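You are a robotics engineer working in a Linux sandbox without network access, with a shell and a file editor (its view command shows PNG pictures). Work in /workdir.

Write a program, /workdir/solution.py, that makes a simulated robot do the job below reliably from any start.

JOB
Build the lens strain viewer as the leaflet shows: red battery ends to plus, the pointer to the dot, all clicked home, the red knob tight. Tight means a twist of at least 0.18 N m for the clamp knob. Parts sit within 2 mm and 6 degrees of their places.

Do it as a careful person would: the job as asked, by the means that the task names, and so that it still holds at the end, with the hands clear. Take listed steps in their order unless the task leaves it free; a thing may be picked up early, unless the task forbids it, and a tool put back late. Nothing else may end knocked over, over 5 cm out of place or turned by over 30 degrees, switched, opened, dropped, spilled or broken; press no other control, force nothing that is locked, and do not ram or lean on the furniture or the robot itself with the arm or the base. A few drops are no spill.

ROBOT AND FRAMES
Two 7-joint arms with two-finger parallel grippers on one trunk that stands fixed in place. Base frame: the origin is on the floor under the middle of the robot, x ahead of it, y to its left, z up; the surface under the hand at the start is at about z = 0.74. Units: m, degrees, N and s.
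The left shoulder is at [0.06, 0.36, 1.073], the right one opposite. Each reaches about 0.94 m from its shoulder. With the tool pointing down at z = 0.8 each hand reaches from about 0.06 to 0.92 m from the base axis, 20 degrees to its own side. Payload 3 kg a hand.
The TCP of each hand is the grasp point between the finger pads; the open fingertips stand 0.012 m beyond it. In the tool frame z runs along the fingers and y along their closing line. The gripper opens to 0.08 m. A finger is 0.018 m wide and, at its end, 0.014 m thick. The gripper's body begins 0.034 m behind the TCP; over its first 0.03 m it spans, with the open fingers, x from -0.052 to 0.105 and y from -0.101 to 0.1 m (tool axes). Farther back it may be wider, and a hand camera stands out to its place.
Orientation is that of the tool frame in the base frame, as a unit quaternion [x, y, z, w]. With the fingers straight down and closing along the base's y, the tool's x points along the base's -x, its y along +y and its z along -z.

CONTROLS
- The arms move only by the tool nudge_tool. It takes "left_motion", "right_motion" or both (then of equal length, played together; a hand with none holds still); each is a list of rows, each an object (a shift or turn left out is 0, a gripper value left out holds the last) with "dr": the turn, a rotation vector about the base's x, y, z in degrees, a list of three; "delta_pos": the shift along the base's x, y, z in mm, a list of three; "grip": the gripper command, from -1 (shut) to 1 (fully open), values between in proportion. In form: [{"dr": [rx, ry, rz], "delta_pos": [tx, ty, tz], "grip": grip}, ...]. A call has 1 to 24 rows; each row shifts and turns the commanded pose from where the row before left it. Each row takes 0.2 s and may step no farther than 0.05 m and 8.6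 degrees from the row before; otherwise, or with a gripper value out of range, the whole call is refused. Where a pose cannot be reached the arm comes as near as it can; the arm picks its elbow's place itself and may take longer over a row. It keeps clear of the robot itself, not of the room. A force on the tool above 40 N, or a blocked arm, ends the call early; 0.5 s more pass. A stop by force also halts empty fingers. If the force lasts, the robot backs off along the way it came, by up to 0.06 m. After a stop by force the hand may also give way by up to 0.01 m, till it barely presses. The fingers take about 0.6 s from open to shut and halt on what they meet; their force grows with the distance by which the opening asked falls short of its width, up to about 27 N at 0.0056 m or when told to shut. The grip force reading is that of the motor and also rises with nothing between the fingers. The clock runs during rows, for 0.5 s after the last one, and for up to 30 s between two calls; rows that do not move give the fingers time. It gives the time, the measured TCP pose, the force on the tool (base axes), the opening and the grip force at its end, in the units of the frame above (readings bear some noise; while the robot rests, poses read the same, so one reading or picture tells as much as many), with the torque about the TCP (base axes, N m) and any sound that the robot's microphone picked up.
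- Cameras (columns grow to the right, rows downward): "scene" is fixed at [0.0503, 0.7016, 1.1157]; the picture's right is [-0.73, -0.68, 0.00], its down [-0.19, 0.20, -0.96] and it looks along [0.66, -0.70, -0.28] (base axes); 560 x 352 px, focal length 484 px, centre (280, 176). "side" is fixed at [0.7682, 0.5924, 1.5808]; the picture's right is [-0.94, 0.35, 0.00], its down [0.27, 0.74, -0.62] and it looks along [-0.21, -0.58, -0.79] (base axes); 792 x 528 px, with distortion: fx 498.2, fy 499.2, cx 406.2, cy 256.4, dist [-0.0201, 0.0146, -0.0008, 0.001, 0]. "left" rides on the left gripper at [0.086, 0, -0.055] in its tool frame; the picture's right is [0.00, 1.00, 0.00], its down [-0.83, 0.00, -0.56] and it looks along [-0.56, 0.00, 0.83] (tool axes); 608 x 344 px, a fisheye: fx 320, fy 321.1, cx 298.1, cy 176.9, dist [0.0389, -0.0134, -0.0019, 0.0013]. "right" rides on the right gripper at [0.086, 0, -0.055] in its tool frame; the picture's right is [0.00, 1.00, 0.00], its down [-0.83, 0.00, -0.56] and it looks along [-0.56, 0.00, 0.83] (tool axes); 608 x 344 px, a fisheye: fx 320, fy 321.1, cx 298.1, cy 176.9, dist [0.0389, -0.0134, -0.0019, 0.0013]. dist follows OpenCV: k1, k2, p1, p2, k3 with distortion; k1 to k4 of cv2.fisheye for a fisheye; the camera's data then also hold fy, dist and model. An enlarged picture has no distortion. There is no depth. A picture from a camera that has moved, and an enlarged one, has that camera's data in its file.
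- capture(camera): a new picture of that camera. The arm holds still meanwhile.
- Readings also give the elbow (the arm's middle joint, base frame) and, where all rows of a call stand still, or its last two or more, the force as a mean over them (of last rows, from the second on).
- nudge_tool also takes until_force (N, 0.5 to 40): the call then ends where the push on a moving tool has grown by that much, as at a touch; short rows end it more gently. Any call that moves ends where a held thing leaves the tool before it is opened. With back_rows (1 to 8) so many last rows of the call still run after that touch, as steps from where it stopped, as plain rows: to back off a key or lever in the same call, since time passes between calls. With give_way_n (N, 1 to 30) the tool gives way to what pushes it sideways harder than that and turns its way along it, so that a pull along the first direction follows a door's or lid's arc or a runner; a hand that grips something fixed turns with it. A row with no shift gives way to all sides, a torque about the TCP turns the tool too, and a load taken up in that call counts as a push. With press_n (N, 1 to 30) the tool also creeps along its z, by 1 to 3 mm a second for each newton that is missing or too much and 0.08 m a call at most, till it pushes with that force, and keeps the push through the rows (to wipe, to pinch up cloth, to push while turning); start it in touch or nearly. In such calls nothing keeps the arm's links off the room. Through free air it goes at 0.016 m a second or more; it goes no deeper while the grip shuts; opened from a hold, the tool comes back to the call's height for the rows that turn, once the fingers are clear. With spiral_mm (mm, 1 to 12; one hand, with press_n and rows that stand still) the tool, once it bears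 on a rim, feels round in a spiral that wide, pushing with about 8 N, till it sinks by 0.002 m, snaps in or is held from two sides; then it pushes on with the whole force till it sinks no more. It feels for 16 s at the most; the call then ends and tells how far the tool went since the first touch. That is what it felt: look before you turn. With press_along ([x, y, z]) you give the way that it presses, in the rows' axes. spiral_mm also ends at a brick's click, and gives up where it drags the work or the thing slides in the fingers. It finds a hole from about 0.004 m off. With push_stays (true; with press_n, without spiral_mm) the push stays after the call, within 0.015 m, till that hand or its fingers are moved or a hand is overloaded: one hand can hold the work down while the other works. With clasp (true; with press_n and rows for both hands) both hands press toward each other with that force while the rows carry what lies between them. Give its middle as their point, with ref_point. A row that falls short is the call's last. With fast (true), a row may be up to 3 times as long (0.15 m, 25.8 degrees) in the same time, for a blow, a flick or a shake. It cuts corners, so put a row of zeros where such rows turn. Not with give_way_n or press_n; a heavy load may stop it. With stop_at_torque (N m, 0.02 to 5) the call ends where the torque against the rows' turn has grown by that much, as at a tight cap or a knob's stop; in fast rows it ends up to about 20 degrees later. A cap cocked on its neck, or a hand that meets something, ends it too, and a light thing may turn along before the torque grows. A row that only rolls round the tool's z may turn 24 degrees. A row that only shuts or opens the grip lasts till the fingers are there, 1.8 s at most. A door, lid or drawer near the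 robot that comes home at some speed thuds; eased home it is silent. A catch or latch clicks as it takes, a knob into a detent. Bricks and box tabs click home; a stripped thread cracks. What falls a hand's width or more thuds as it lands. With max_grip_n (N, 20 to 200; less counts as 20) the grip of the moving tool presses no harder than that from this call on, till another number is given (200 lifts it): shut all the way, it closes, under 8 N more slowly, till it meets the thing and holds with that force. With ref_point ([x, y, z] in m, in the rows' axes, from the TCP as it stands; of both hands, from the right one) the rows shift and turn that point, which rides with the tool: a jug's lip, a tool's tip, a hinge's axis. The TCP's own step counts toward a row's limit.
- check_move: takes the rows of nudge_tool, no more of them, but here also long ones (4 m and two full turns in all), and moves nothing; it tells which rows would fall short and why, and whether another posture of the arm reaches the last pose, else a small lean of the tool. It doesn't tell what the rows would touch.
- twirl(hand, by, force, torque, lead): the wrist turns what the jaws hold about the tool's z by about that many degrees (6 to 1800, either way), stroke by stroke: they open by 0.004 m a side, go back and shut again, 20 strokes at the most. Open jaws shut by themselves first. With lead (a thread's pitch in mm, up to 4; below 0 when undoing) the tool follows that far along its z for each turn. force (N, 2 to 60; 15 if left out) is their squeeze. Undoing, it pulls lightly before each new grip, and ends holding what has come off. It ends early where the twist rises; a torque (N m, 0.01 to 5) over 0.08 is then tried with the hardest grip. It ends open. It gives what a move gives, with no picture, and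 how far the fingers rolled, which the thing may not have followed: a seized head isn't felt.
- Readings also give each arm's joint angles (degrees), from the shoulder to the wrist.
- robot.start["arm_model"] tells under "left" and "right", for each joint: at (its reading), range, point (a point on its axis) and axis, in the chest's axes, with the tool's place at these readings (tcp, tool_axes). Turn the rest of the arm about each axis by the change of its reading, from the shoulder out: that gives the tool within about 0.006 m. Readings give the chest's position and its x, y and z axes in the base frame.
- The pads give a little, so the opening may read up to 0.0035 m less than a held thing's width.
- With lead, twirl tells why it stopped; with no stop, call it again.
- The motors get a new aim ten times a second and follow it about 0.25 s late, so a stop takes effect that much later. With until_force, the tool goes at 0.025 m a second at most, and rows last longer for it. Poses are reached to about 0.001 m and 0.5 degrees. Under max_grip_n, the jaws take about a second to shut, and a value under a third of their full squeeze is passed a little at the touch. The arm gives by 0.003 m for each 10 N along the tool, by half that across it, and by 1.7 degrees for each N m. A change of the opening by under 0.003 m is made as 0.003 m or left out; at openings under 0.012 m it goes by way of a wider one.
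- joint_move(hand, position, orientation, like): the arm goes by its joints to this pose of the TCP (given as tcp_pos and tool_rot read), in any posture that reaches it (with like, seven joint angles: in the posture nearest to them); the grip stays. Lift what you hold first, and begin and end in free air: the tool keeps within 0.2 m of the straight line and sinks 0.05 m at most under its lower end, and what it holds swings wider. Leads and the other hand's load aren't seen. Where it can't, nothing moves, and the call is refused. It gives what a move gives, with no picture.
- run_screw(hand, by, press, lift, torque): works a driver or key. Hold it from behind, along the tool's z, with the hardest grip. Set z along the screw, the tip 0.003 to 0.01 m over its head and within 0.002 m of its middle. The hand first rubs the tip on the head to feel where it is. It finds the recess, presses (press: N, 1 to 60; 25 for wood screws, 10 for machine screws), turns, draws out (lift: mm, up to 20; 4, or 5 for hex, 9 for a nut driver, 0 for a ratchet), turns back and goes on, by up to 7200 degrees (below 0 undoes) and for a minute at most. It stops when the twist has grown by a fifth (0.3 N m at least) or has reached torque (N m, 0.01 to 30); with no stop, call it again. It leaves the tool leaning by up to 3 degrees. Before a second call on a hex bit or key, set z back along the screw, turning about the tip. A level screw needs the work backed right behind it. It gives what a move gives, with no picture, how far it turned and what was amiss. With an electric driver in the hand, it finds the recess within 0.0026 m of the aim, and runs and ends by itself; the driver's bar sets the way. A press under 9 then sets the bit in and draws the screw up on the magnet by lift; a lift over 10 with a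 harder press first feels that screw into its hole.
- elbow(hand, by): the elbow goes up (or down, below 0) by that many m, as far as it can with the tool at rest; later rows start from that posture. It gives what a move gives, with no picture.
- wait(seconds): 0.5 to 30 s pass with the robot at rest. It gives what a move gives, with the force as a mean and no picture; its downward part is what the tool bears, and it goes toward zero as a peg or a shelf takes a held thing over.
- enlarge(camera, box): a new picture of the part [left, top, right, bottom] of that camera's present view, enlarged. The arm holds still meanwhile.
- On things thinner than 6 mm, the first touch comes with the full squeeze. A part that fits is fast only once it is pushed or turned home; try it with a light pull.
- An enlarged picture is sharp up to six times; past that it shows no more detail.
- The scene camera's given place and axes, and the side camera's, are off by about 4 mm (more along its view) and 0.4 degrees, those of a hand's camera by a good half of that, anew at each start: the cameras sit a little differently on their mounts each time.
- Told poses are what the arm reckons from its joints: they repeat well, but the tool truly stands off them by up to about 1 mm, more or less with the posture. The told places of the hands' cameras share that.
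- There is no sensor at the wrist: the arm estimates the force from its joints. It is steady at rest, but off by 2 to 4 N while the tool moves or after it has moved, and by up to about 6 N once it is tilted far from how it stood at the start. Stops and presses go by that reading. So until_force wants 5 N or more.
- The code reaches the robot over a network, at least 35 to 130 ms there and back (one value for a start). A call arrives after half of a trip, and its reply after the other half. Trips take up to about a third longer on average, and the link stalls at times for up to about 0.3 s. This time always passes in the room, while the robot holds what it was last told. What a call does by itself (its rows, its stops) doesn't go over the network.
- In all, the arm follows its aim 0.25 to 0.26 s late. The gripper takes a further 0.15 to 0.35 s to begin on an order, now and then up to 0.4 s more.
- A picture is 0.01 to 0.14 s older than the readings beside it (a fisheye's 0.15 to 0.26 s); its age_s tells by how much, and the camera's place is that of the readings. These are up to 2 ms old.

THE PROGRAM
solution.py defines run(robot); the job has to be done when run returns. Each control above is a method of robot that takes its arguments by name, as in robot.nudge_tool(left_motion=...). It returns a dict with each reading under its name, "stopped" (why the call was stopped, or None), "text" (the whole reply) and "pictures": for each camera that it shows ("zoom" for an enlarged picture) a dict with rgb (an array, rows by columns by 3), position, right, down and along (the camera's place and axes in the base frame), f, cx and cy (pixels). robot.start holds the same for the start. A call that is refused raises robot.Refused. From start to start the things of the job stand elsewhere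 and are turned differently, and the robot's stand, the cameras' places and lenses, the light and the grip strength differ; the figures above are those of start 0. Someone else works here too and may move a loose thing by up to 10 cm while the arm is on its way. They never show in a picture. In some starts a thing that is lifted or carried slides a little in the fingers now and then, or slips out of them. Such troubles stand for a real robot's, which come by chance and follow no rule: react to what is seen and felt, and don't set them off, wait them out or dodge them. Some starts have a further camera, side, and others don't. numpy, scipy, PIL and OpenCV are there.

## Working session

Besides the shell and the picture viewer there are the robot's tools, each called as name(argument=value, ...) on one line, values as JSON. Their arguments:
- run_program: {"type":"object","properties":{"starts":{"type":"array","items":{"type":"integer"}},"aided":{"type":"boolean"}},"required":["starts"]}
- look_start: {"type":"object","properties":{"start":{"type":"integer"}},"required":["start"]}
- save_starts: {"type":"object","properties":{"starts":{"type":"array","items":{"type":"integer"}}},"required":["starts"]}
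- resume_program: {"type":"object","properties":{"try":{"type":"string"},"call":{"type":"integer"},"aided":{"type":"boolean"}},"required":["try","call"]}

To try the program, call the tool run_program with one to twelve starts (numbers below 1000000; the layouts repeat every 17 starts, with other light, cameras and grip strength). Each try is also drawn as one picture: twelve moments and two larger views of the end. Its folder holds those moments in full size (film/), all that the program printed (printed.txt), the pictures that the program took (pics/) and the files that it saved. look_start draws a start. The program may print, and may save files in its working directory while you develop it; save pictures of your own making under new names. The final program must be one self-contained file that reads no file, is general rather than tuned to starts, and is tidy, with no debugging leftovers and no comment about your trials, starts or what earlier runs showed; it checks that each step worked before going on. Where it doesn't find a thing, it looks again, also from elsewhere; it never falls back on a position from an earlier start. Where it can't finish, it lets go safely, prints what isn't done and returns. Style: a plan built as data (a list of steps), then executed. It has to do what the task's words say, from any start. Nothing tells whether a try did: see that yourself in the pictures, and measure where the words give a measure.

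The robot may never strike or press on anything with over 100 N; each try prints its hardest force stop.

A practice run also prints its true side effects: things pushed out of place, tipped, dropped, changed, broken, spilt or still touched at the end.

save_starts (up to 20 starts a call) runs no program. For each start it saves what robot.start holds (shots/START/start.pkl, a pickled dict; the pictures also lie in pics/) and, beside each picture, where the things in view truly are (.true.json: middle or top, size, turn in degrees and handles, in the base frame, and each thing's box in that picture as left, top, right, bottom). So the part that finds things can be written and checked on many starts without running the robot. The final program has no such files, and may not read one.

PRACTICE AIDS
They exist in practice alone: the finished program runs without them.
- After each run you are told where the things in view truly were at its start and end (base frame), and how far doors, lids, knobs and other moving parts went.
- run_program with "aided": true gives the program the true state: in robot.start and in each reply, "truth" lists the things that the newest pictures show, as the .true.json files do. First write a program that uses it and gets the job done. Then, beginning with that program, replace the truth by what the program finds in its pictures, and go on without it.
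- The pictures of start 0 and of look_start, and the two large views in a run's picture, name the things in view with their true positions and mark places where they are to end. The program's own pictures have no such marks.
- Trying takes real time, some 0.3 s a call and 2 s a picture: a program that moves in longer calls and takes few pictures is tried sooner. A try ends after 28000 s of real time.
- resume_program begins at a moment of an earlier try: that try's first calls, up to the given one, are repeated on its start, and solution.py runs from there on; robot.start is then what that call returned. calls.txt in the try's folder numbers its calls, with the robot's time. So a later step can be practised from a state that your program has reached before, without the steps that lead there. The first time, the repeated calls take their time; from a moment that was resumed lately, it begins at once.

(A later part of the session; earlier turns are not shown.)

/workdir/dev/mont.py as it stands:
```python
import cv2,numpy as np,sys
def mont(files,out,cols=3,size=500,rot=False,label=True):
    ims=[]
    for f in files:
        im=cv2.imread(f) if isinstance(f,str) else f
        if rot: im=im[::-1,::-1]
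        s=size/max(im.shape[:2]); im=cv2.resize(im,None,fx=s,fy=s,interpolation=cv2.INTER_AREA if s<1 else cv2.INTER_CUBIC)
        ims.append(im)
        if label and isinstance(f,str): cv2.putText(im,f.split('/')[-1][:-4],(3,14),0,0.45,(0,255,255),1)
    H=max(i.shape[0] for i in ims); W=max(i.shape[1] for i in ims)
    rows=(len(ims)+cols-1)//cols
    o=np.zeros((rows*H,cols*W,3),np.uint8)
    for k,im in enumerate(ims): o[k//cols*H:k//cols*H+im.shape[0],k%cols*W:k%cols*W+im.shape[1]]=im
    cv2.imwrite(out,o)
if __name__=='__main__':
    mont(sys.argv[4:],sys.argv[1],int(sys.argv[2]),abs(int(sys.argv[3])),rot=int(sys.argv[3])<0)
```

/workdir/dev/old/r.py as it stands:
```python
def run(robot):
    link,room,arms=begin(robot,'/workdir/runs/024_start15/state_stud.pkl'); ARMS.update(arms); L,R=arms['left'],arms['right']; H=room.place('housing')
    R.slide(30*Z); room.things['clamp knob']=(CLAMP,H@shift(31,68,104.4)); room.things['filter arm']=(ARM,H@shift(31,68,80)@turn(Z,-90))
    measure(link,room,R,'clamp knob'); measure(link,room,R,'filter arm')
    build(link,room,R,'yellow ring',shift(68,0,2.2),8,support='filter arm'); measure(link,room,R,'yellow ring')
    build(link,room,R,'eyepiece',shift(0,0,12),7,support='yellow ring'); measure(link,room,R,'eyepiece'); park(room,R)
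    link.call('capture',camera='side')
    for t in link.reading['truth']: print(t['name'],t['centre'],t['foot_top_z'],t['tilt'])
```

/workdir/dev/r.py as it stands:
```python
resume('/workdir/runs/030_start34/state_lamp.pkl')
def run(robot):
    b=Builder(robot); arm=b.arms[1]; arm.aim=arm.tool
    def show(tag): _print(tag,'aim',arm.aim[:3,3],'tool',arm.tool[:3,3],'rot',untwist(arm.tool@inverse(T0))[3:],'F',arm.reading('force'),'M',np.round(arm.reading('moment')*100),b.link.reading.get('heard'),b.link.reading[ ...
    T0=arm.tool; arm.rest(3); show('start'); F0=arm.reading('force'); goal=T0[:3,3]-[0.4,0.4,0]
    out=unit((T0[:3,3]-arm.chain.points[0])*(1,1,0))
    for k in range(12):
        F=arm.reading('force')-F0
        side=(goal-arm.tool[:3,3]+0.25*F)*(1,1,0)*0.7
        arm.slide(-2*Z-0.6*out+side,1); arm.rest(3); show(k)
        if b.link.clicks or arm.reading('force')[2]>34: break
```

```bash
cd /workdir && cat src/i_grip.py src/j_scout.py
```

```text
# ---------------------------------------------------------------- choosing a grip

# The tool in the part's frame, the opening on the part and on the way to it, and where the part is to go.
Hold = namedtuple("Hold", "grip width opening goal price")
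LEANS = {lean: turn(Y, 180 + lean) for lean in range(-180, 180, 6)}


def way_in(tool):
    """The direction, as near to straight down as can be, in which the open fingers pass a part."""
    return unit(-Z + tool[:3, 1] * tool[2, 1])


def awkward(arm, tool):
    """A small price for turning the hand away from the middle of its range."""
    return abs(wrap(heading(tool[:3, 1]) - 90 + 45 * arm.out)) / 30


def grips_from_above(arm, kind, T):
    """Gives (price, grasp, lean, grip) for the grips on a part at which the fingers point down."""
    level = turn(Z, heading(T[2, :2]) if kind.round and np.hypot(*T[2, :2]) > 0.06 else 0)
    lines = [(turn(Z, a), False) for a in np.arange(0, 360, kind.spin)] + [(turn(X, a), True) for a in (-90, 90)]
    for (line, endwise), (lean, leaning) in product(lines, LEANS.items()):
        axes = level @ line @ leaning
        tool = T @ axes
        if tool[2, 2] < -0.55 and abs(tool[2, 1]) < 0.45:
            price = 0.2 * angle(tool[:3, 2], -Z) + 40 * abs(tool[2, 1]) + awkward(arm, tool)
            for grasp, (back, more) in product(kind.grasps, ((0, 0), (1.5, 7), (3, 18))):
                if grasp.endwise == endwise:
                    grip = pose(apply(level, grasp.point) - (grasp.depth + back) * axes[:3, 2], axes[:3, :3])
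                    yield price + grasp.price + more, grasp, 90 if endwise else lean, grip


def opening_for(room, arm, name, grip, width, margin):
    """The widest handy opening with which the hand can come to a grip, and a price for the lack of space; or None."""
    shape, T = room.things[name]
    tool = T @ grip
    if room.hand_space(tool, width, name) < margin or shape.distance(apply(grip, PALM.points)).min() < 2:
        return None
    way = [shift(*-back * way_in(tool)) @ tool for back in (0, 3, 14, 26, 40)]
    for play, price in ((9, 0), (6, 5), (4, 12), (2.5, 25)):
        opening = min(80, width + 2 * play)
        if all(room.hand_space(each, opening, name) > margin for each in way) \
                and shape.distance(apply(grip, finger_points(opening))).min() > 1:
            reached = all(room.posture(arm, each) is not None for each in (way[0], way[-1]))
            return (opening, price + 6 * max(0, 3.5 - room.hand_space(way[1], opening, name))) if reached else None
    return None


def choose_hold(room, name, errand, margin):
    """The cheapest hold with which an errand can be done with a part, or None."""
    options = [(price + errand.price(grasp, lean), grasp, grip)
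               for price, grasp, lean, grip in grips_from_above(errand.arm, errand.kind, room.place(name))]
    best = Hold(None, None, None, None, np.inf)
    for price, grasp, grip in sorted(options, key=lambda option: option[0]):
        if price >= best.price:
            break
        way = opening_for(room, errand.arm, name, grip, grasp.width, margin)
        if way:
            opening, tight = way
            more, goal = errand.goal(grip, grasp.width, margin, best.price - price - tight)
            if goal is not None:
                best = Hold(grip, grasp.width, opening, goal, price + tight + more)
    return best if best.price < np.inf else None


class Errand:
    """What an arm is to do with a part. It puts a price on each grasp, and on each pose at which the part may end."""
    margin = 1.0

    def __init__(self, room, arm, name):
        self.room, self.arm, self.name, self.kind = room, arm, name, kind_of(name)
        self.known = {}

    def fits(self, tool, width, margin):
        """Whether the arm can come down to this pose and let go there."""
        key = (tool.round(1) + 0.0).tobytes(), margin
            self.known[key] = self.room.hand_space(tool, width + 5, self.name) > min(margin, self.margin) \
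                and all(self.room.posture(self.arm, shift(z=up) @ tool) is not None for up in (0, 70))

    def goal(self, grip, width, margin, budget=np.inf):
        """The price and the pose of the cheapest end that the hand can reach with this grip."""
        for price, T in sorted(self.goals(grip), key=lambda goal: goal[0]) if budget > 0 else ():
            if price < budget and self.fits(T @ grip, width, margin) and self.leads_on(T):
                return price, T
        return np.inf, None

    def leads_on(self, T):
        return True


class Building(Errand):
    """The errand of taking a part to its seat, with the tool leaning by so much at most."""
    margin = 0.3

    def __init__(self, room, arm, name, seat, lean):
        super().__init__(room, arm, name)
        self.seat, self.lean = seat, lean

    def price(self, grasp, lean):
        tilt = angle(self.seat[:3, 2], Z)
        lean = min(abs(wrap(lean - tilt)), abs(wrap(lean + tilt)))
        return 0.8 * lean if grasp.price < 20 and lean < self.lean + 1 else np.inf

    def goals(self, grip):
        seat = self.seat if self.kind.period else self.seat @ turn(Z, -heading(grip[:3, 1]))
        for a in np.arange(0, 360, self.kind.period or 15):
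            tool = seat @ turn(Z, a) @ grip
            if abs(tool[2, 1]) < 0.02 and tool[2, 2] < -0.5:
                yield awkward(self.arm, tool), seat @ turn(Z, a)


class Moving(Errand):
    """The errand of setting a part down on a free spot near a point, so that it can be taken better from there."""

    def __init__(self, room, arm, name, near):
        super().__init__(room, arm, name)
        self.spots = free_spots(room, arm, name, near)

    def pitches(self, lean):
        """Gives (price, pitch) for the tool at which the part comes down on, or nearly on, a side that it rests on."""
        return [(70 * rank + 2 * abs(off), pitch) for rank, tilt in enumerate(self.kind.rests) for off in range(-18, 19, 6)
                for pitch in {wrap(lean + tilt + off), wrap(lean - tilt + off)} if -55 < pitch < 43]

    def price(self, grasp, lean):
        return min(self.pitches(lean), default=[np.inf])[0]

    def leads_on(self, T):
        """Whether a part that is to stand upright could be stood up from this pose."""
        if self.kind.rests[0] or T[2, 2] > 0.5:
            return True
        tool = upright(apply(T, self.kind.shape.middle) + 6 * Z, heading(T[:3, 2]), 48)
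        return self.room.hand_space(tool, 60, self.name) > 1 \
            and all(self.room.posture(self.arm, shift(z=up) @ tool) is not None for up in (0, 40))

    def goals(self, grip):
        lean = 90 if abs(grip[2, 1]) > 0.7 else round(heading((-grip[2, 2], grip[2, 0])))
        for (price, pitch), yaw in product(self.pitches(lean), range(0, 360, 45)):
            T = upright((0, 0, 0), yaw, pitch) @ inverse(grip)
            low = np.r_[apply(T, self.kind.shape.middle)[:2], apply(T, self.kind.shape.points)[:, 2].min()]
            for rank, spot in enumerate(self.spots):
                yield price - self.price(None, lean) + 3 * rank + awkward(self.arm, T @ grip), shift(*spot - low) @ T


def free_spots(room, arm, name, near):
    """Flat spots for a part near a point, with as much space round them as there is."""
    shape = kind_of(name).shape
    spots = grid(*(np.arange(a, b, 20.0) for a, b in zip(room.area.min(0), room.area.max(0))), [TABLE_HEIGHT])
    reach = np.linalg.norm(spots[:, :2] - arm.chain.points[0, :2], axis=1)
    spots = spots[(reach > 400) & (reach < 680)]
    space = np.array([cv2.pointPolygonTest(room.area, (float(x), float(y)), True) - 20 for x, y, _ in spots])
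    for board, place in (body for body in room.bodies() if body[0] in (LEFT_BOARD, RIGHT_BOARD)):
        inside = 125 - np.abs(apply(inverse(place), spots)[:, :2]).max(1)
        spots[inside > 0, 2] = place[2, 3]
        space = np.minimum(space, np.abs(inside) + 15)
    for other, place in room.bodies(name):
        points = apply(place, other.points)
        points = points[points[:, 2] > TABLE_HEIGHT + 13, :2]
        space = np.minimum(space, KDTree(points).query(spots[:, :2])[0]) if len(points) else space
    worth = np.minimum(space - shape.reach, 60) - 0.08 * np.linalg.norm(spots - near, axis=1)
    chosen = []
    for k in np.argsort(-worth):
        if space[k] > shape.reach + 10 and len(chosen) < 3 and all(np.linalg.norm(spots[k] - c) > 70 for c in chosen):
            chosen.append(spots[k])
    return chosen


# ---------------------------------------------------------------- looking round

# Big parts come first, so that a small one of the same colour is not taken for a piece of them.
SEARCH_ORDER = ("column", "filter arm", "cover", "battery 1", "battery 2", "eyepiece", "teal ring", "yellow ring",
                "diffuser cup", "clamp knob", "lamp", "dimmer knob")


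class Scout:
    """Moves the arms, one at a time, and keeps the record of the room up to date with their cameras."""

    def __init__(self, robot):
        self.link, self.room = Link(robot), Room()
        self.arms = [Arm(self.link, side) for side in ("left", "right")]
        self.parked, self.calibrated = set(), set()
        self.last_seen, self.heading_known = {}, False

    def travel(self, arm, goal):
        first, last, ends = self.room.route(arm, goal)
        if first[2, 3] > arm.aim[2, 3]:
            arm.move([first], 25)
        stages = int(np.abs(ends[1] - ends[0])[:6].max() / 60) + 1
        for joints in np.linspace(*ends, stages + 1)[1:-1]:
            arm.swing(joints, arm.chain.forward(joints)[0])
        arm.swing(ends[1], last)
        if last[2, 3] > goal[2, 3]:
            arm.move([goal], 5, until_force=12)
        arm.rest(1)

    def park(self, *but):
        for arm in self.arms:
            if arm not in but and arm not in self.parked:
                self.travel(arm, upright((450, 380 * arm.out, 1200)))
                self.parked.add(arm)

    def go(self, arm, goal):
        self.park(arm)
        self.parked.discard(arm)
        self.travel(arm, goal)

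    def arms_for(self, point):
        """The arms, first the one on whose side of the housing the point lies."""
        return self.arms if point[1] > self.room.place("housing")[1, 3] else self.arms[::-1]

    def look_round(self, arm, point, distance, radius, count, *but, **options):
        """Gives views of a point from different sides, one after the other."""
        for tool in self.room.vantages(arm, point, distance, count, *but, **options):
            self.go(arm, tool)
            yield arm.look(point, radius)

    def look_from_above(self, arm, point, yaw, pitch):
        """A wide view of the table round a point, or None if the arm can't get there."""
        tool = looking_at(point, 400, yaw * arm.out, pitch)
        if self.room.posture(arm, tool) is None or self.room.hand_space(tool, 80) < 13:
            return None
        self.go(arm, tool)
        return arm.look(point, 270)

    def fit_housing(self, views, hiding=()):
        """Moves the housing's record onto views that show it about where it was; tells whether they do."""
        match = fit(HOUSING, self.room.place("housing"), views, (6, 3, 1.5, 0.8, 0.4), (5, 5, 0.05, 0.01, 0.01, 3),
                    others=[*self.room.bodies("housing"), *hiding])
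        if match.share > 0.55:
            self.room.put_housing(match.T)
        return match.share > 0.55

    def calibrate(self, arm, views):
        """Works out how the camera sits on its mount, and the housing's pose, from views of the housing."""
        housing = self.room.place("housing")
        matches = [fit(HOUSING, housing, [view], (8, 5, 3, 1.5, 0.8, 0.5)) for view in views]
        if len(views) < 3 or min(match.share for match in matches) < 0.5:
            return False

        def placed(x):
            return housing @ shift(*x[6:9]) @ turn(Z, x[9])

        def misses(x):
            each = [untwist(inverse(placed(x)) @ view.T @ twist(x[:6]) @ inverse(view.T) @ match.T)
                    for view, match in zip(views, matches)]
            return np.r_[(each / np.array([0.3, 0.3, 0.3, 0.1, 0.1, 0.07])).ravel(),
                         x[:6] / [2, 2, 2.5, 0.25, 0.25, 0.25], x[8] / 0.5]

        x = least_squares(misses, np.zeros(10)).x
        arm.mount = twist(x[:6])
        self.calibrated.add(arm)
        self.room.put_housing(placed(x))
        return True

    def seek_housing(self, arm):
        """Finds the housing anew, from afar and then from close by; gives the wide view."""
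        for x, yaw in ((600, -60), (540, -100), (660, -30), (600, -140)):
            view = self.look_from_above(arm, np.array([x, 0, TABLE_HEIGHT + 20]), yaw, 5)
            T = view and find_housing([view], self.room.riders())
            if T is None:
                continue
            self.room.put_housing(T)
            if arm in self.calibrated:
                if self.fit_housing(list(self.look_round(arm, T[:3, 3], 230, 125, 2, "housing"))):
                    return view
            elif self.calibrate(arm, list(self.look_round(arm, T[:3, 3], 210, 125, 4, "housing"))):
                view.T = view.T @ arm.mount
                return view
        raise Trouble("the housing is not in sight")

    def survey(self, turned=0):
        """Looks over the whole table and records anew all that is loose."""
        room, views = self.room, []
        for arm, board, shape in zip(self.arms, ("left board", "right board"), (LEFT_BOARD, RIGHT_BOARD)):
            views.append(self.seek_housing(arm))
            side = shift(*room.place("housing")[:3, 3] + (-10, 290 * arm.out, -18))
            wide = [self.look_from_above(arm, side[:3, 3], yaw + turned, pitch) for yaw, pitch in ((0, 8), (-90, 18), (-180, 18))]
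            wide = [view for view in wide if view]
            T = find_board(wide, shape, room.place(board) if board in room.things else shift(-25, 0, -8) @ side)
            if T is not None:
                room.things[board] = (shape, T)
            views += wide
        if "leaflet" not in room.things:
            T = find_leaflet(views, room.place("housing") @ shift(200, 0, -38))
            room.things.update({} if T is None else {"leaflet": (LEAFLET, T)})
            room.area = table_outline(views)
        loose = [name for name in SEARCH_ORDER if name not in room.built]
        for name in loose:
            room.things.pop(name, None)
        for heights in ([20], [48, 75]):
            for name in loose:
                if name not in room.things:
                    self.spot(name, views, heights)

    def spot(self, name, views, heights):
        """Seeks a part in wide views, with its middle at about these heights over the table, and records it."""
        room, kind = self.room, kind_of(name)
        match = None
        if kind.shape is COLUMN and "left board" in room.things:
            held = room.place("left board") @ shift(70, -80, 2.3)
            match = fit(COLUMN, held, views, (2, 1, 0.6), (1, 1, 1, 0.5, 0.5, 1), others=room.bodies())
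        for height in heights:
            if match is None or match.share < 0.45:
                match = seek(views, kind, room.bodies(), sites(views, kind, room.bodies(), room.area, height))
        if match:
            room.things[name] = (kind.shape, match.T)

    def look_about(self, name):
        """Seeks a part round the place where it was last seen."""
        if name in self.last_seen:
            point = np.r_[self.last_seen[name][:2], TABLE_HEIGHT + 20]
            views = list(self.look_round(self.arms_for(point)[0], point, 310, 170, 3, pitches=(14, 0, 26)))
            self.spot(name, views, [20, 48, 75])

    def inspect(self, name):
        """Fits a loose part from close by; gives the views, or None if it is not where the record has it."""
        room, kind = self.room, kind_of(name)
        point, views, bodies = room.middle(name), [], room.bodies(name)
        upright_lamp = kind.shape is LAMP and room.place(name)[2, 2] > 0.5
        self.last_seen[name] = point
        for arm in self.arms_for(point):
            for view in self.look_round(arm, point, 150 + 1.2 * kind.shape.reach, kind.shape.reach + 25, 4 - len(views),
                                        name, pitches=(-28, -20, -10, 0) if upright_lamp else (0, -14, 16)):
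                views.append(view)
                if len(views) < 2:
                    continue
                match = settle(views, kind, [room.place(name)], bodies)
                if match.share < 0.8:
                    match = max(match, seek(views, kind, bodies, [point]) or match, key=lambda m: m.surplus)
                if match.share < 0.4:
                    del room.things[name]
                    return None
                T = self.key(views, kind, match.T, bodies)
                room.things[name] = (kind.shape, match.T if T is None else T)
                self.heading_known = T is not None
                if match.share > (0.75, 0.65, 0.5)[len(views) - 2] and (self.heading_known or len(views) == 4):
                    return views
        del room.things[name]
        return None

    def key(self, views, kind, T, bodies):
        """The pose of a loose part, turned as its pointer or its pins lie; None if that can't be told."""
        if kind.shape is LAMP and "right board" in self.room.things:
            holder = self.room.place("right board") @ shift(-85, 85, 8)
            if apart(holder, T)[0] < 4 and T[2, 2] > 0.98:
                return frame(T[:3, 3], T[:3, 2], holder[:3, 0])
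        return keyed(views, kind, T, bodies) if T[2, 2] > 0.4 else T

    def locate(self, name):
        """Makes sure of a loose part's pose, with ever wider searches; gives close views of it."""
        for search in (lambda: None, lambda: self.look_about(name), self.survey, lambda: self.survey(-40)):
            search()
            views = name in self.room.things and self.inspect(name)
            if views:
                return views
        raise Lost(f"the {name} is nowhere in sight")
```

```bash
cd /workdir && cat src/k_build.py src/l_plan.py dev/hooks.py dev/mk.sh
```

```text
# ---------------------------------------------------------------- handling the parts

class Builder(Scout):
    """Carries out the steps of the plan."""

    def __init__(self, robot):
        super().__init__(robot)
        self.fast = set()

    def seat(self, step):
        return self.room.place("housing") @ step.seat

    def build(self, step):
        """Does a step, and starts it again after a trouble; tells whether it is done."""
        for _ in range(7):
            try:
                if self.room.area is None:
                    self.survey()
                arm, hold = self.fetch(step)
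                self.insert(arm, step, inverse(self.seat(step)) @ hold.goal)
                return True
            except Trouble as trouble:
                print(f"{step.part}: {trouble}")
                for arm in self.arms:
                    self.free_hand(arm)
                if isinstance(trouble, Lost):
                    break
        return False

    def free_hand(self, arm):
        """Lifts a hand clear and sets down what it holds: on a free spot, or failing that right below."""
        for way_out in (self.put_aside, self.put_below):
            if arm.load and not arm.holds:
                self.last_seen[arm.load.name], arm.load = arm.tool[:3, 3], None
            try:
                return way_out(arm)
            except Trouble as trouble:
                print(f"while freeing the {arm.side} hand: {trouble}")

    def put_aside(self, arm):
        if arm not in self.parked:
            arm.aim = arm.tool
            arm.feel(35 * Z, 15, 5)
        if arm.load:
            errand = Moving(self.room, arm, arm.load.name, arm.tool[:3, 3])
            goal = errand.goal(inverse(arm.load.T), arm.load.width, -1)[1]
            if goal is None:
                raise Trouble("there is no free spot")
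            self.set_down(arm, goal)

    def put_below(self, arm):
        if arm.load:
            arm.feel((TABLE_HEIGHT - arm.tool[2, 3]) * Z, 8, 5)
            self.let_go(arm)

    # ---- taking a part

    def fetch(self, step):
        """Takes a part with a grip that can build it in. Where it lies badly, it is first set down better."""
        for moves in range(5):
            if any(arm.load for arm in self.arms):
                raise Lost("a hand is not free")
            views = self.locate(step.part)
            errand, hold = self.choose(step, moves)
            self.pick(errand.arm, errand.name, hold, views)
            if isinstance(errand, Building):
                return errand.arm, hold
            self.set_down(errand.arm, hold.goal)
        raise Trouble("it does not come to lie so that it can be built in")

    def choose(self, step, moves):
        """The errand to do next with a part, and the hold for it."""
        room, name, seat = self.room, step.part, self.seat(step)
        leans = (0, 0) if step.finish == "screw" else (24 if moves < 3 else 48, 48)
        for margin, arm in product((1, -1), self.arms_for(room.middle(name))):
            errands = [Moving(room, arm, name, room.middle(name))]
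            if self.heading_known or kind_of(name).shape is not LAMP:
                errands = [Building(room, arm, name, seat, leans[0]), *errands, Building(room, arm, name, seat, leans[1])]
            for errand in errands:
                hold = choose_hold(room, name, errand, margin)
                if hold:
                    return errand, hold
        raise Lost("no hand can get at it")

    def pick(self, arm, name, hold, views):
        room = self.room
        shape, T = room.things[name]
        way = way_in(T @ hold.grip)
        arm.open_to(hold.opening)
        self.go(arm, shift(*-40 * way) @ T @ hold.grip)
        view = arm.look(room.middle(name), shape.reach + 12)
        check, match = (fit(shape, T, each, (1.5, 0.8, 0.4), (2, 2, 2, 3, 3, 3), others=room.bodies(name))
                        for each in ([view], [view, *views]))
        if check.share < 0.45:
            raise Trouble("it is no longer where it was")
        tool = match.T @ hold.grip
        arm.move([shift(*-22 * way) @ tool], 10)
        arm.trim(shift(*-22 * way) @ tool, 0.4)
        if arm.feel(22 * way, 8, 3):
            if (tool[:3, 3] - arm.tool[:3, 3]) @ way > 3:
                arm.feel(-40 * way, 15, 5)
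                self.survey()
                raise Trouble("the hand met something on its way down")
            arm.slide(-0.8 * way)
        arm.open_to(0)
        arm.rest()
        if not -4.5 < arm.gap - hold.width < 2:
            arm.open_to(hold.opening)
            raise Trouble("the fingers did not close on it as planned")
        del room.things[name]
        arm.load = Load(name, shape, inverse(hold.grip), hold.width)
        if arm.feel(25 * Z, 14, 4):
            self.let_go(arm)
            raise Trouble("it does not come free")

    def sight_load(self, arm):
        """Measures how the part lies in the fingers; tells whether that worked."""
        load, kind = arm.load, kind_of(arm.load.name)
        view = arm.look(apply(arm.tool @ load.T, load.shape.middle), load.shape.reach + 10)

        def fitted(start):
            return fit(load.shape, start, [view], (2.5, 1.5, 0.8, 0.4), (2, 0.4, 2, 0.7, 5, 1), riding=[view.tool],
                       others=self.room.bodies())

        match = fitted(load.T)
        if match.share < 0.75:
            slips = [shift(x, 0, z + 6) @ turn(Y, a) @ shift(z=-6)
                     for x, z, a in product((-5, 0, 5), (-3, 0, 4, 8), (-24, -12, 0, 12, 24))]
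            match = max([match] + [fitted(slip @ load.T) for slip in slips], key=lambda m: m.surplus)
        if match.share < 0.55:
            return False
        T = keyed([view], kind, view.tool @ match.T, []) if kind.shape is DIMMER else None
        arm.load = load._replace(T=match.T if T is None else inverse(view.tool) @ T)
        return True

    def let_go(self, arm):
        """Opens the fingers as far as there is space, records the part and lifts the hand off it."""
        load, tool = arm.load, arm.tool
        opening = next((load.width + play for play in (16, 12, 8) if self.room.hand_space(tool, load.width + play) > 1),
                       load.width + 5)
        arm.load = None
        arm.open_to(opening)
        arm.rest(3)
        self.room.things[load.name] = (load.shape, tool @ load.T)
        arm.aim = arm.tool
        arm.feel(32 * Z, 12, 5)

    def set_down(self, arm, goal):
        self.go(arm, shift(z=22) @ goal @ inverse(arm.load.T))
        self.sight_load(arm)
        tool = shift(z=22) @ goal @ inverse(arm.load.T)
        if self.room.hand_space(shift(z=-21) @ tool, arm.gap) > 0:
            arm.move([tool], 5)
        if arm.feel(-34 * Z, 6):
            arm.slide(0.5 * Z)
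        self.let_go(arm)

    # ---- building it in

    def insert(self, arm, step, spin):
        """Puts the held part into its seat, turned by `spin` about its own z."""
        self.approach(arm, step, spin)
        keyed_part = step.finish == "click" and kind_of(step.part).round and step.seat[2, 2] > 0.9
        for attempt, twisted in enumerate((0, 0, 9, -9, 18, -18) if keyed_part else (0, 0, 0, 0)):
            goal = self.sight_seat(arm, step, spin) @ turn(Z, twisted)
            clicks = self.link.clicks
            if self.lower(arm, step, goal, feeling=attempt > 0):
                done = {"click": self.click_in, "rest": self.rest_in, "screw": self.screw_on}[step.finish]
                if done(arm, step, goal, clicks):
                    return self.confirm(arm, step, spin, goal)
            self.draw_out(arm, step, goal)
        raise Trouble("it does not go into its seat")

    def draw_out(self, arm, step, goal):
        """Lifts the part off its seat again, and makes sure that nothing comes along with it."""
        arm.aim = arm.tool
        arm.feel((step.entry + 10 - self.height(arm, goal)) * Z, 15, 3)
        if self.sight_support(arm, step, goal) is None:
            self.put_below(arm)
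            raise Trouble(f"the {step.on} did not stay in its place")

    def approach(self, arm, step, spin):
        """Brings the part high over its seat and makes sure of the housing from there."""
        for _ in range(3):
            self.go(arm, shift(z=step.entry + 60) @ self.seat(step) @ spin @ inverse(arm.load.T))
            view = arm.look(self.room.place("housing")[:3, 3], 125)
            if self.fit_housing([view], [(arm.load.shape, view.tool @ arm.load.T)]):
                return
            self.seek_housing(arm)
        raise Trouble("the housing does not show under the hand")

    def sight_seat(self, arm, step, spin):
        """Holds the part just over its seat, looks at both, and gives the pose at which the part is to end."""
        room = self.room
        for _ in range(3):
            goal, before = self.seat(step) @ spin, arm.load.T
            tool = goal @ inverse(before)
            if room.hand_space(tool, arm.gap) < -1 or room.posture(arm, tool) is None \
                    or (step.finish == "screw" and angle(tool[:3, 2], -Z) > 3):
                raise Trouble("the hand can't bring it home with this grip")
            height = next(h for h in np.arange(step.entry + 12, 200, 3) if room.load_space(arm, shift(z=h) @ tool) > 10)
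            if arm.follow([shift(z=height) @ tool], 8, until_force=10):
                raise Trouble("something is in the way over its seat")
            arm.rest(1)
            if not self.sight_load(arm):
                raise Trouble("it does not show well in the fingers")
            distance, turned = apart(before, arm.load.T)
            if distance > 5 or turned > 6:
                continue
            moved = self.sight_support(arm, step, goal)
            if moved is not None:
                return moved @ goal
            self.approach(arm, step, spin)
        raise Trouble(f"the {step.on} does not show well under it")

    def sight_support(self, arm, step, goal):
        """How the thing that is to take the held part stands off its record; None if it does not show there."""
        view = arm.look(goal[:3, 3], 90)
        shape, T = self.room.things[step.on]
        match = fit(shape, T, [view], (2.5, 1.5, 0.8, 0.4), (2, 2, 0.5, 0.02, 0.02, 1),
                    others=[*self.room.bodies(step.on), (arm.load.shape, view.tool @ arm.load.T)])
        return match.T @ inverse(T) if match.share > 0.5 else None

    @staticmethod
    def height(arm, goal):
        """How far the held part is above its goal."""
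        return (arm.tool @ arm.load.T)[2, 3] - goal[2, 3]

    def lower(self, arm, step, goal, feeling):
        """Lowers the part till it touches; tells whether its seat has taken it."""
        above = shift(z=step.entry + 2.5) @ goal @ inverse(arm.load.T)
        if arm.follow([above], 3, until_force=8):
            return False
        arm.trim(above, free=Z)
        arm.feel(-(step.entry + 4) * Z)
        if feeling and self.height(arm, goal) > step.bite:
            arm.nudge([STILL] * 4, press_n=9, spiral_mm=3, press_along=[0, 0, -1])
            arm.aim = arm.tool
        return self.height(arm, goal) <= step.bite

    def click_in(self, arm, step, goal, clicks):
        """Pushes the part till it clicks: held in the fingers, and failing that with the fingertips on its top."""
        def clicked():
            return self.link.clicks > clicks

        if not arm.press(clicked) and self.sight_load(arm) and self.height(arm, goal) > 4.5:
            return False
        self.let_go(arm)
        if not clicked():
            shape, T = self.room.things[step.part]
            top = np.r_[self.room.middle(step.part)[:2], apply(T, shape.points)[:, 2].max()]
            arm.open_to(0)
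            arm.move([frame(top + 30 * Z, -Z, arm.tool[:3, 0])], 10)
            arm.feel(-24 * Z)
            arm.press(clicked)
            arm.feel(32 * Z, 12, 5)
        if clicked():
            self.fast.add(step.part)
        else:
            print(f"{step.part}: pressed in fully, but no click was heard")
        return True

    def rest_in(self, arm, step, goal, clicks):
        if not arm.press(lambda: self.height(arm, goal) < 1.2):
            return False
        self.let_go(arm)
        return True

    def screw_on(self, arm, step, goal, clicks):
        """Runs the knob down its thread till the twist rises with the knob at its seat's height."""
        load, arm.load = arm.load, None
        self.fast.add(step.part)
        self.room.things[step.part] = (load.shape, goal)
        tight = False
        for _ in range(6):
            reply = self.link.call("twirl", hand=arm.side, by=900, force=15, torque=KNOB_TORQUE, lead=THREAD_PITCH)
            arm.aim = arm.tool
            tight = "torque asked" in str(reply["stopped"]) and (arm.tool @ load.T)[2, 3] - goal[2, 3] < 1.5
            if tight:
                break
        arm.feel(32 * Z, 12, 5)
        if not tight:
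            raise Lost("it does not come tight")
        return True

    def confirm(self, arm, step, spin, goal):
        """Makes sure by pictures that the part sits where it should, and records it as built in."""
        room, shape = self.room, kind_of(step.part).shape

        def sits(views, goal):
            match = fit(shape, goal, views, (2.5, 1.5, 0.8, 0.4), (2, 2, 2, 3, 3, 3), others=room.bodies(step.part))
            return match.share > 0.5 and apart(match.T, goal)[0] < 2.5 and angle(match.T[:3, 2], goal[:3, 2]) < 5

        point = apply(goal, shape.middle)
        if not sits([arm.look(point, shape.reach + 15)], goal):
            views = list(self.look_round(arm, point, 200, 110, 2, step.part))
            self.fit_housing(views)
            if not sits(views, self.seat(step) @ spin):
                raise (Lost if step.part in self.fast else Trouble)("it does not sit in its seat")
        room.things[step.part] = (shape, self.seat(step) @ spin)
        room.built.append(step.part)


# ---------------------------------------------------------------- the plan, in the leaflet's order

KNOB_TORQUE = 0.27  # N m, with a margin over the 0.18 asked for, since the wrist's reading is rough
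THREAD_PITCH = 1.0

# seat: the part's pose in the housing's frame. on: the thing that takes it. entry: how far over the seat the two
# begin to fit closely. bite: from how far over the seat the part is surely guided. finish: how it goes home.
Step = namedtuple("Step", "part seat on entry bite finish")
PLAN = [
    Step("battery 1", frame((-37, -28.5, -12.5), -Y), "housing", 19.5, 7.5, "click"),
    Step("battery 2", frame((-37, 28.5, -12.5), -Y), "housing", 19.5, 7.5, "click"),
    Step("cover", shift(-37, 0, -3.3) @ turn(Z, 90), "housing", 3.3, 2.4, "click"),
    Step("dimmer knob", shift(33, -66, -0.3) @ turn(Z, 180), "housing", 9, 6, "click"),
    Step("lamp", shift(31, 0, 7.6), "housing", 7.8, 6.7, "click"),
    Step("diffuser cup", shift(31), "housing", 7.7, 5, "rest"),
    Step("teal ring", shift(31, 0, 19), "diffuser cup", 9, 6, "rest"),
    Step("column", shift(31, 68, -16.4), "housing", 16.4, 12, "click"),
    Step("filter arm", shift(31, 68, 79.8) @ turn(Z, -90), "column", 23, 18, "rest"),
    Step("clamp knob", shift(31, 68, 103.8), "column", 15, 10, "screw"),
    Step("yellow ring", shift(31, 0, 81.8), "filter arm", 8, 5, "rest"),
    Step("eyepiece", shift(31, 0, 93.8), "yellow ring", 7, 4, "rest"),
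]


def run(robot):
    builder = Builder(robot)
    for number, step in enumerate(PLAN):
        if not builder.build(step):
            print("Not done:", ", ".join(left.part for left in PLAN[number:]))
            break
        print(f"{step.part}: built in")
    try:
        builder.park()
    except Trouble as trouble:
        print(f"The hands are not back at rest: {trouble}")

# ---- dev hooks (not in the final program)
import pickle, os, time, sys
np.set_printoptions(precision=1,suppress=True,linewidth=220)
DEV=dict(calls=0,looks=0,tag='',b=None,start=None,resume=None,t0=time.time())
NM={'battery':'battery','cover':'battery cover','dimmer knob':'dimmer knob','lamp':'lamp module','diffuser cup':'diffuser cup','teal ring':'teal filter ring','column':'square column','filter arm':'filter arm','clamp knob':'clamp knob','yellow ring':'yellow filter ring','eyepiece':'eyepiece'}
_LOGF=open('log.txt','w')
def LOG(*a): print('[%d %.0f]'%(DEV['calls'],DEV['b'].link.reading['clock'] if DEV['b'] else 0),*a,file=_LOGF,flush=True)
_print=print
def print(*a,**k):
    _print(*a,**k)
    if 'file' not in k: LOG('##',*a)
def vs_truth(name,T):
    kind=kind_of(name); c=apply(T,kind.shape.middle-[0,0,3.9*(kind.shape is LAMP)]); L=[t for t in DEV['b'].link.reading.get('truth') or [] if t['name']==NM[kind.name]]
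    s='at %s tilt %.0f yaw %.0f'%(c.round(),angle(T[:3,2],Z),heading(T[:3,0]))
    if not L: return s
    t=min(L,key=lambda t:np.linalg.norm(np.array(t['centre'])*1000-c)); return s+' | err %s true tilt %s yaw %.0f'%((c-np.array(t['centre'])*1000).round(1),t['tilt'],t['yaw'])
_look=Arm.look
def _logged_look(self,point,radius):
    v=_look(self,point,radius); DEV['calls']+=1; b=DEV['b']
    e=dict(tag=DEV['tag']+':'+sys._getframe(1).f_code.co_name,side=self.side,T=v.T,tool=v.tool,gap=self.gap,f=v.f,centre=v.centre,mount=self.mount,point=np.array(point),radius=radius,call=DEV['calls'],cast=v.cast,
           clock=self.link.reading['clock'],truth=self.link.reading.get('truth'),joints=self.joints,load=self.load and (self.load.name,self.load.T),things={n:T for n,(s,T) in b.room.things.items()},area=b.room.area)
    with open('log.pkl','ab') as f: pickle.dump(e,f)
    v.index=DEV['looks']; DEV['looks']+=1
    return v
Arm.look=_logged_look
_call=Link.call
def _logged_call(self,name,**k):
    try: r=_call(self,name,**k)
    finally: DEV['calls']+=1
    odd=[l for l in r['text'].split('\n') if 'leant' in l or l.startswith('heard') or (l.startswith('stopped') and 'as much as was asked' not in l)]
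    if odd or name=='twirl' or 'spiral_mm' in k: LOG('    !',name,[l for l in r['text'].split('\n') if not l.startswith(('left','right','chest','clock','truth','stops so'))],*([np.array(r[k['hand']+'_tcp_pos'])*1000,r[k['hand']+'_moment']] if name=='twirl' else []))
    return r
Link.call=_logged_call
_fit=fit
def fit(shape,start,views,*a,**k):
    m=_fit(shape,start,views,*a,**k); f=sys._getframe(1); who=f.f_code.co_name
    if who=='<genexpr>': who=f.f_back.f_code.co_name
    if who in('pick','sight_support','sits','fit_housing') or (who=='fitted' and f.f_back.f_code.co_name=='sight_load' and start is f.f_back.f_locals['load'].T):
        LOG('    fit',who,'#'+','.join(str(v.index) for v in views),'%.2f'%m.share,np.r_[apply(m.T,shape.middle)-apply(start,shape.middle),untwist(m.T@inverse(start))[3:]])
    return m
def wrapm(cls,name,after=None,before=None):
    f=getattr(cls,name)
    def g(self,*a,**k):
        if before: before(self,*a,**k)
        t=time.process_time(); r=f(self,*a,**k)
        if after: after(self,r,time.process_time()-t,*a,**k)
        return r
    setattr(cls,name,g)
def _init(self,r,t,robot):
    DEV['b']=self
    if DEV['resume']:
        st=DEV['resume']; SHP={'housing':HOUSING,'left board':LEFT_BOARD,'right board':RIGHT_BOARD,'leaflet':LEAFLET}
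        self.room.things={n:(SHP.get(n) or kind_of(n).shape,T) for n,T in st['things'].items()}; self.room.area=st['area']; self.room.built=list(st['built']); DEV['calls']=st['calls']
        for a in self.arms:
            a.mount,a.cast,a.aim=st['arms'][a.side]; self.calibrated.add(a)
            if a.side in st['parked']: self.parked.add(a)
def _pre_init(self,robot):
    if DEV['resume']:
        for k in('arm_model','pictures'): robot.start[k]=DEV['resume']['start'][k]
    DEV['start']=dict(robot.start)
wrapm(Builder,'__init__',_init,_pre_init)
def _save(self,step):
    DEV['tag']=step.part; LOG('=====',step.part,'real %.0f'%(time.time()-DEV['t0']))
    pickle.dump(dict(things={n:T for n,(s,T) in self.room.things.items()},area=self.room.area,built=self.room.built,calls=DEV['calls'],parked=[a.side for a in self.parked],
        arms={a.side:(a.mount,a.cast,a.aim) for a in self.arms},start=DEV['start']),open('state_%s.pkl'%step.part.replace(' ','_'),'wb'))
wrapm(Builder,'fetch',before=_save)
wrapm(Scout,'calibrate',lambda s,r,t,arm,v:LOG('  calibrate',arm.side,r,untwist(arm.mount),untwist(s.room.place('housing'))))
wrapm(Scout,'spot',lambda s,r,t,name,v,h:LOG('  spot',name,h,'#%d..'%v[0].index,'%.0fs'%t,vs_truth(name,s.room.place(name)) if name in s.room.things else 'MISSING'))
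wrapm(Scout,'inspect',lambda s,r,t,name:LOG('  inspect',name,r and '#'+','.join(str(v.index) for v in r),'%.0fs'%t,vs_truth(name,s.room.place(name)) if r else 'MISSING'))
wrapm(Builder,'choose',lambda s,r,t,step,m:LOG('  choose',type(r[0]).__name__,r[0].arm.side,'%.0fs price %.0f play %.0f tilt %.0f>%.0f'%(t,r[1].price,r[1].opening-r[1].width,angle((s.room.place(r[0].name)@r[1].grip)[:3,2],-Z),angle((r[1].goal@r[1].grip)[:3,2],-Z)),'goal',r[1].goal[:3,3].round(),'tilt %.0f'%angle(r[1].goal[:3,2],Z)))
wrapm(Builder,'pick',lambda s,r,t,arm,name,h,v:LOG('  picked gap %.1f/%.1f'%(arm.gap,h.width)))
wrapm(Builder,'lower',lambda s,r,t,arm,step,goal,feeling:LOG('  lower',r,'height %.1f'%s.height(arm,goal),'off',((arm.tool@arm.load.T)[:2,3]-goal[:2,3]),arm.reading('force')))
_press=Arm.press
def _logged_press(self,enough):
    F=[]; z=self.tool[:3,3]
    def e(): F.append(self.reading('force')); return enough()
    r=_press(self,e); F=np.array(F); LOG('  push',r,'steps %d'%(len(F)-2),'moved',self.tool[:3,3]-z,'max',F[np.abs(F).argmax(0),range(3)]); return r
Arm.press=_logged_press
wrapm(Builder,'confirm',lambda s,r,t,arm,step,spin,goal:LOG('  confirmed',vs_truth(step.part,s.room.place(step.part))))
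def resume(path):
    """dev/r.py calls this; then resume_program at the call number that the state holds"""
    DEV['resume']=st=pickle.load(open(path,'rb')); PLAN[:]=[s for s in PLAN if s.part not in st['built']]
#!/bin/bash
cd /workdir; cat src/[a-y]_*.py dev/hooks.py "$@" > solution.py
```

```bash
cd /workdir && cat dev/lib.py dev/sm.py dev/sub.py; ls shots runs/033_start51 runs/012_start17 | head -70
```

```text
import glob,pickle,sys
sys.path.insert(0,'/workdir/dev')
from mont import mont
from tools import ortho
for _f in sorted(glob.glob('/workdir/src/[a-y]_*.py')):
    exec(compile(open(_f).read(),_f,'exec'))
np.set_printoptions(precision=2,suppress=True,linewidth=200)
def overlay(view,items,zoom=1,others=(),gain=1.3):
    im=(255*(view.rgb[:,:,::-1]/255.)**(1/gain)).astype(np.uint8)
    im=cv2.resize(im,None,fx=zoom,fy=zoom,interpolation=cv2.INTER_CUBIC)
    for shape,T in items:
        p,w=visible_edges(view,shape,T,others)
        for u in (view.project(apply(T,p))+0.5)*zoom-0.5: cv2.circle(im,tuple(np.round(u*16).astype(int)),12,(255,0,255),-1,cv2.LINE_AA,4)
    return im
def rect(view,T,ur,vr,res,grid=10,gain=1.3):
    pic=dict(rgb=view.rgb,position=view.eye/1000,right=view.T[:3,0],down=view.T[:3,1],along=view.T[:3,2],f=view.f,cx=view.centre[0]+.5,cy=view.centre[1]+.5)
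    return ortho(pic,T[:3,3]/1000,T[:3,0],T[:3,1],np.array(ur)/1000,np.array(vr)/1000,res/1000,grid/1000,gain)
def load(run):
    run=glob.glob('/workdir/runs/%s*'%run)[0] if not run.startswith('/') else run
    E=[]
    with open(run+'/log.pkl','rb') as f:
        while True:
            try: E.append(pickle.load(f))
            except EOFError: break
    pics=sorted(glob.glob(run+'/pics/*_zoom.png'),key=lambda p:int(p.split('/')[-1].split('_')[0]))[-len(E):]
    V=[]
    for i,(e,p) in enumerate(zip(E,pics)):
        v=View.__new__(View); v.__dict__.update(e); v.rgb=np.ascontiguousarray(cv2.imread(p)[:,:,::-1]); v.blurred={}; v.maps=None; v.hand=fingers(v.tool,v.gap); v.file=p; v.index=i
        V.append(v)
    for v in V:
        if getattr(v,'cast',None) is None: v.cast=table_tint([u for u in V if u.side==v.side][0].rgb)
    return V

import json
def truths(s):
    """all things of layout s (start positions), name -> list of dicts"""
    out={}
    def add(t):
        L=out.setdefault(t['name'],[])
        if all(np.linalg.norm(np.subtract(t['centre'],u['centre']))>0.005 for u in L): L.append(t)
    for f in glob.glob(f'/workdir/shots/{s%17}/pics/*.true.json'):
        j=json.load(open(f))
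        for t in (j if isinstance(j,list) else j['things']): add(t)
    return out
def tpose(t,shape):
    """pose from a truth entry, for upright things"""
    c=np.array(t['centre'])*1000; n=t['name']
    if shape is BATTERY: return frame(c,turn(Z,t['yaw'])[:3,0],Z)
    if shape is HOUSING: return shift(c[0],c[1],778)
    if 'board' in n: return shift(c[0],c[1],752)@turn(Z,t['yaw']+90)
    if 'leaflet' in n: return shift(c[0],c[1],740)@turn(Z,t['yaw']+90)@shift(-96.5)
    return shift(*c)@turn(Z,t['yaw'])@shift(*-shape.middle)@shift(z=3.9*(shape is LAMP))
SH={'battery':BATTERY,'battery cover':COVER,'dimmer knob':DIMMER,'lamp module':LAMP,'diffuser cup':CUP,'teal filter ring':TEAL,'square column':COLUMN,'filter arm':ARM,'clamp knob':CLAMP,'yellow filter ring':YELLOW,'eyepiece':EYEPIECE,
'viewer housing':HOUSING,'left strain viewer parts board':LEFT_BOARD,'right strain viewer parts board':RIGHT_BOARD,'strain viewer leaflet':LEAFLET}
def edgepic(v,shape,T,others=(),size=500,width=.5):
    im=(255*(v.rgb[:,:,::-1]/255.)**(1/1.4)).astype(np.uint8); p,w=visible_edges(v,shape,T,others); px,ac,wt=match_edges(v,T,p,w,max(width,.8)); u=v.project(apply(T,p))
    miss=((u-px)*ac).sum(1)/v.scale(apply(T,p))
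    for a,m,k in zip(u,miss,wt): cv2.circle(im,tuple(np.round(a*16).astype(int)),24,(255,0,0) if k<.3 else (0,255,0) if abs(m)<.25 else (0,0,255),-1,cv2.LINE_AA,4)
    return cv2.resize(im,(size,size),interpolation=cv2.INTER_AREA)
def sheet(ims,cols,name='a'):
    ims=ims+[ims[0]*0]*(-len(ims)%cols); cv2.imwrite('/workdir/pics/%s.png'%name,np.vstack([np.hstack(ims[i:i+cols]) for i in range(0,len(ims),cols)]))
SHP={'housing':HOUSING,'left board':LEFT_BOARD,'right board':RIGHT_BOARD,'leaflet':LEAFLET}
def offline(run,part,things=None):
    """a Builder without a robot, from a saved state"""
    st=pickle.load(open(glob.glob('/workdir/runs/%s*/state_%s.pkl'%(run,part.replace(' ','_')))[0],'rb'))
    class R: start=st['start']
    b=Builder(R); b.room.things={n:(SHP.get(n) or kind_of(n).shape,T) for n,T in (things or st['things']).items()}; b.room.area=st['area']; b.room.built=list(st['built'])
    return b
STEP={s.part:s for s in PLAN}
def put(b,v,load=None):
    """puts the offline builder's arm where it was at a view"""
    arm=b.arms[v.side=='right']; r=b.link.reading=dict(b.link.reading); arm.aim=v.tool
    r[v.side+'_joint angles']=v.joints; r[v.side+'_finger_gap']=v.gap/1000; r[v.side+'_tcp_pos']=v.tool[:3,3]/1000; r[v.side+'_tool_rot']=Rotation.from_matrix(v.tool[:3,:3]).as_quat()
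    return arm
"""compact summary of run logs: python dev/sm.py 030 031 ..."""
import sys,glob,re
for r in sys.argv[1:]:
  for d in sorted(glob.glob('/workdir/runs/%s*'%r)):
    L=open(d+'/log.txt').read().split('\n'); out=[]; part=''; built=0; real=''
    for l in L:
        m=re.match(r'\[(\d+) (\d+)\]\s+(.*)',l)
        if not m: continue
        c,t,s=m.groups(); keep=None
        if s.startswith('====='): part=s[6:].split(' real')[0]; real=s.split('real')[1]
        elif s.startswith('##'):
            if 'built in' in s and 'does not' not in s: built+=1
            else: keep=s
        elif 'MISSING' in s or 'False' in s: keep=s.split(' [')[0] if s.startswith(('push','calib')) else re.sub(r'\] \[.*',']',s)
        elif s.startswith('choose'):
            if 'Moving' in s or float(re.search(r'price (\S+)',s).group(1))>55: keep=s
        elif s.startswith('!'):
            if 'leant' in s or ('stopped' in s and 'as was asked' not in s and 'torque asked' not in s and 'it sank' not in s) or ('heard' in s and 'heard: snap' not in s): keep=s[:200]
        elif s.startswith('fit'):
            w=s.split(); v=[float(x) for x in re.search(r'\[(.*)\]',s).group(1).split()]
            if float(w[3])<0.62 or max(map(abs,v[:3]))>2.2 or max(map(abs,v[3:]))>4: keep=s
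        elif s.startswith(('inspect','spot','confirmed')) and 'err' in s:
            v=[float(x) for x in re.search(r'err \[(.*?)\]',s).group(1).split()]; a,b=re.findall(r'tilt (\d+)',s)
            if max(map(abs,v))>(3.5 if s.startswith('spot') else 2) or (abs(int(a)-int(b))>8 and 'batt' not in s+part): keep=s
        if keep: out.append('  %s %s| %s'%(c,part[:7],re.sub(r'\s+',' ',keep)))
    print(d.split('/')[-1],'built',built,'real',real); print('\n'.join(out[:40]))
    p=open(d+'/printed.txt').read()
    if 'Traceback' in p: print(p[-700:])
def sub(p,a,b):
    p='/workdir/'+p; s=open(p).read(); assert s.count(a)==1,(p,s.count(a),a); open(p,'w').write(s.replace(a,b))
runs/012_start17:
calls.txt
film
film.png
log.pkl
pics
printed.txt
solution.py

runs/033_start51:
calls.txt
film
film.png
log.pkl
log.txt
pics
printed.txt
solution.py
state_battery_1.pkl
state_battery_2.pkl
state_cover.pkl
state_diffuser_cup.pkl
state_dimmer_knob.pkl
state_lamp.pkl
state_teal_ring.pkl

shots:
0
1
10
11
12
13
14
15
16
2
3
4
5
6
7
8
9
```

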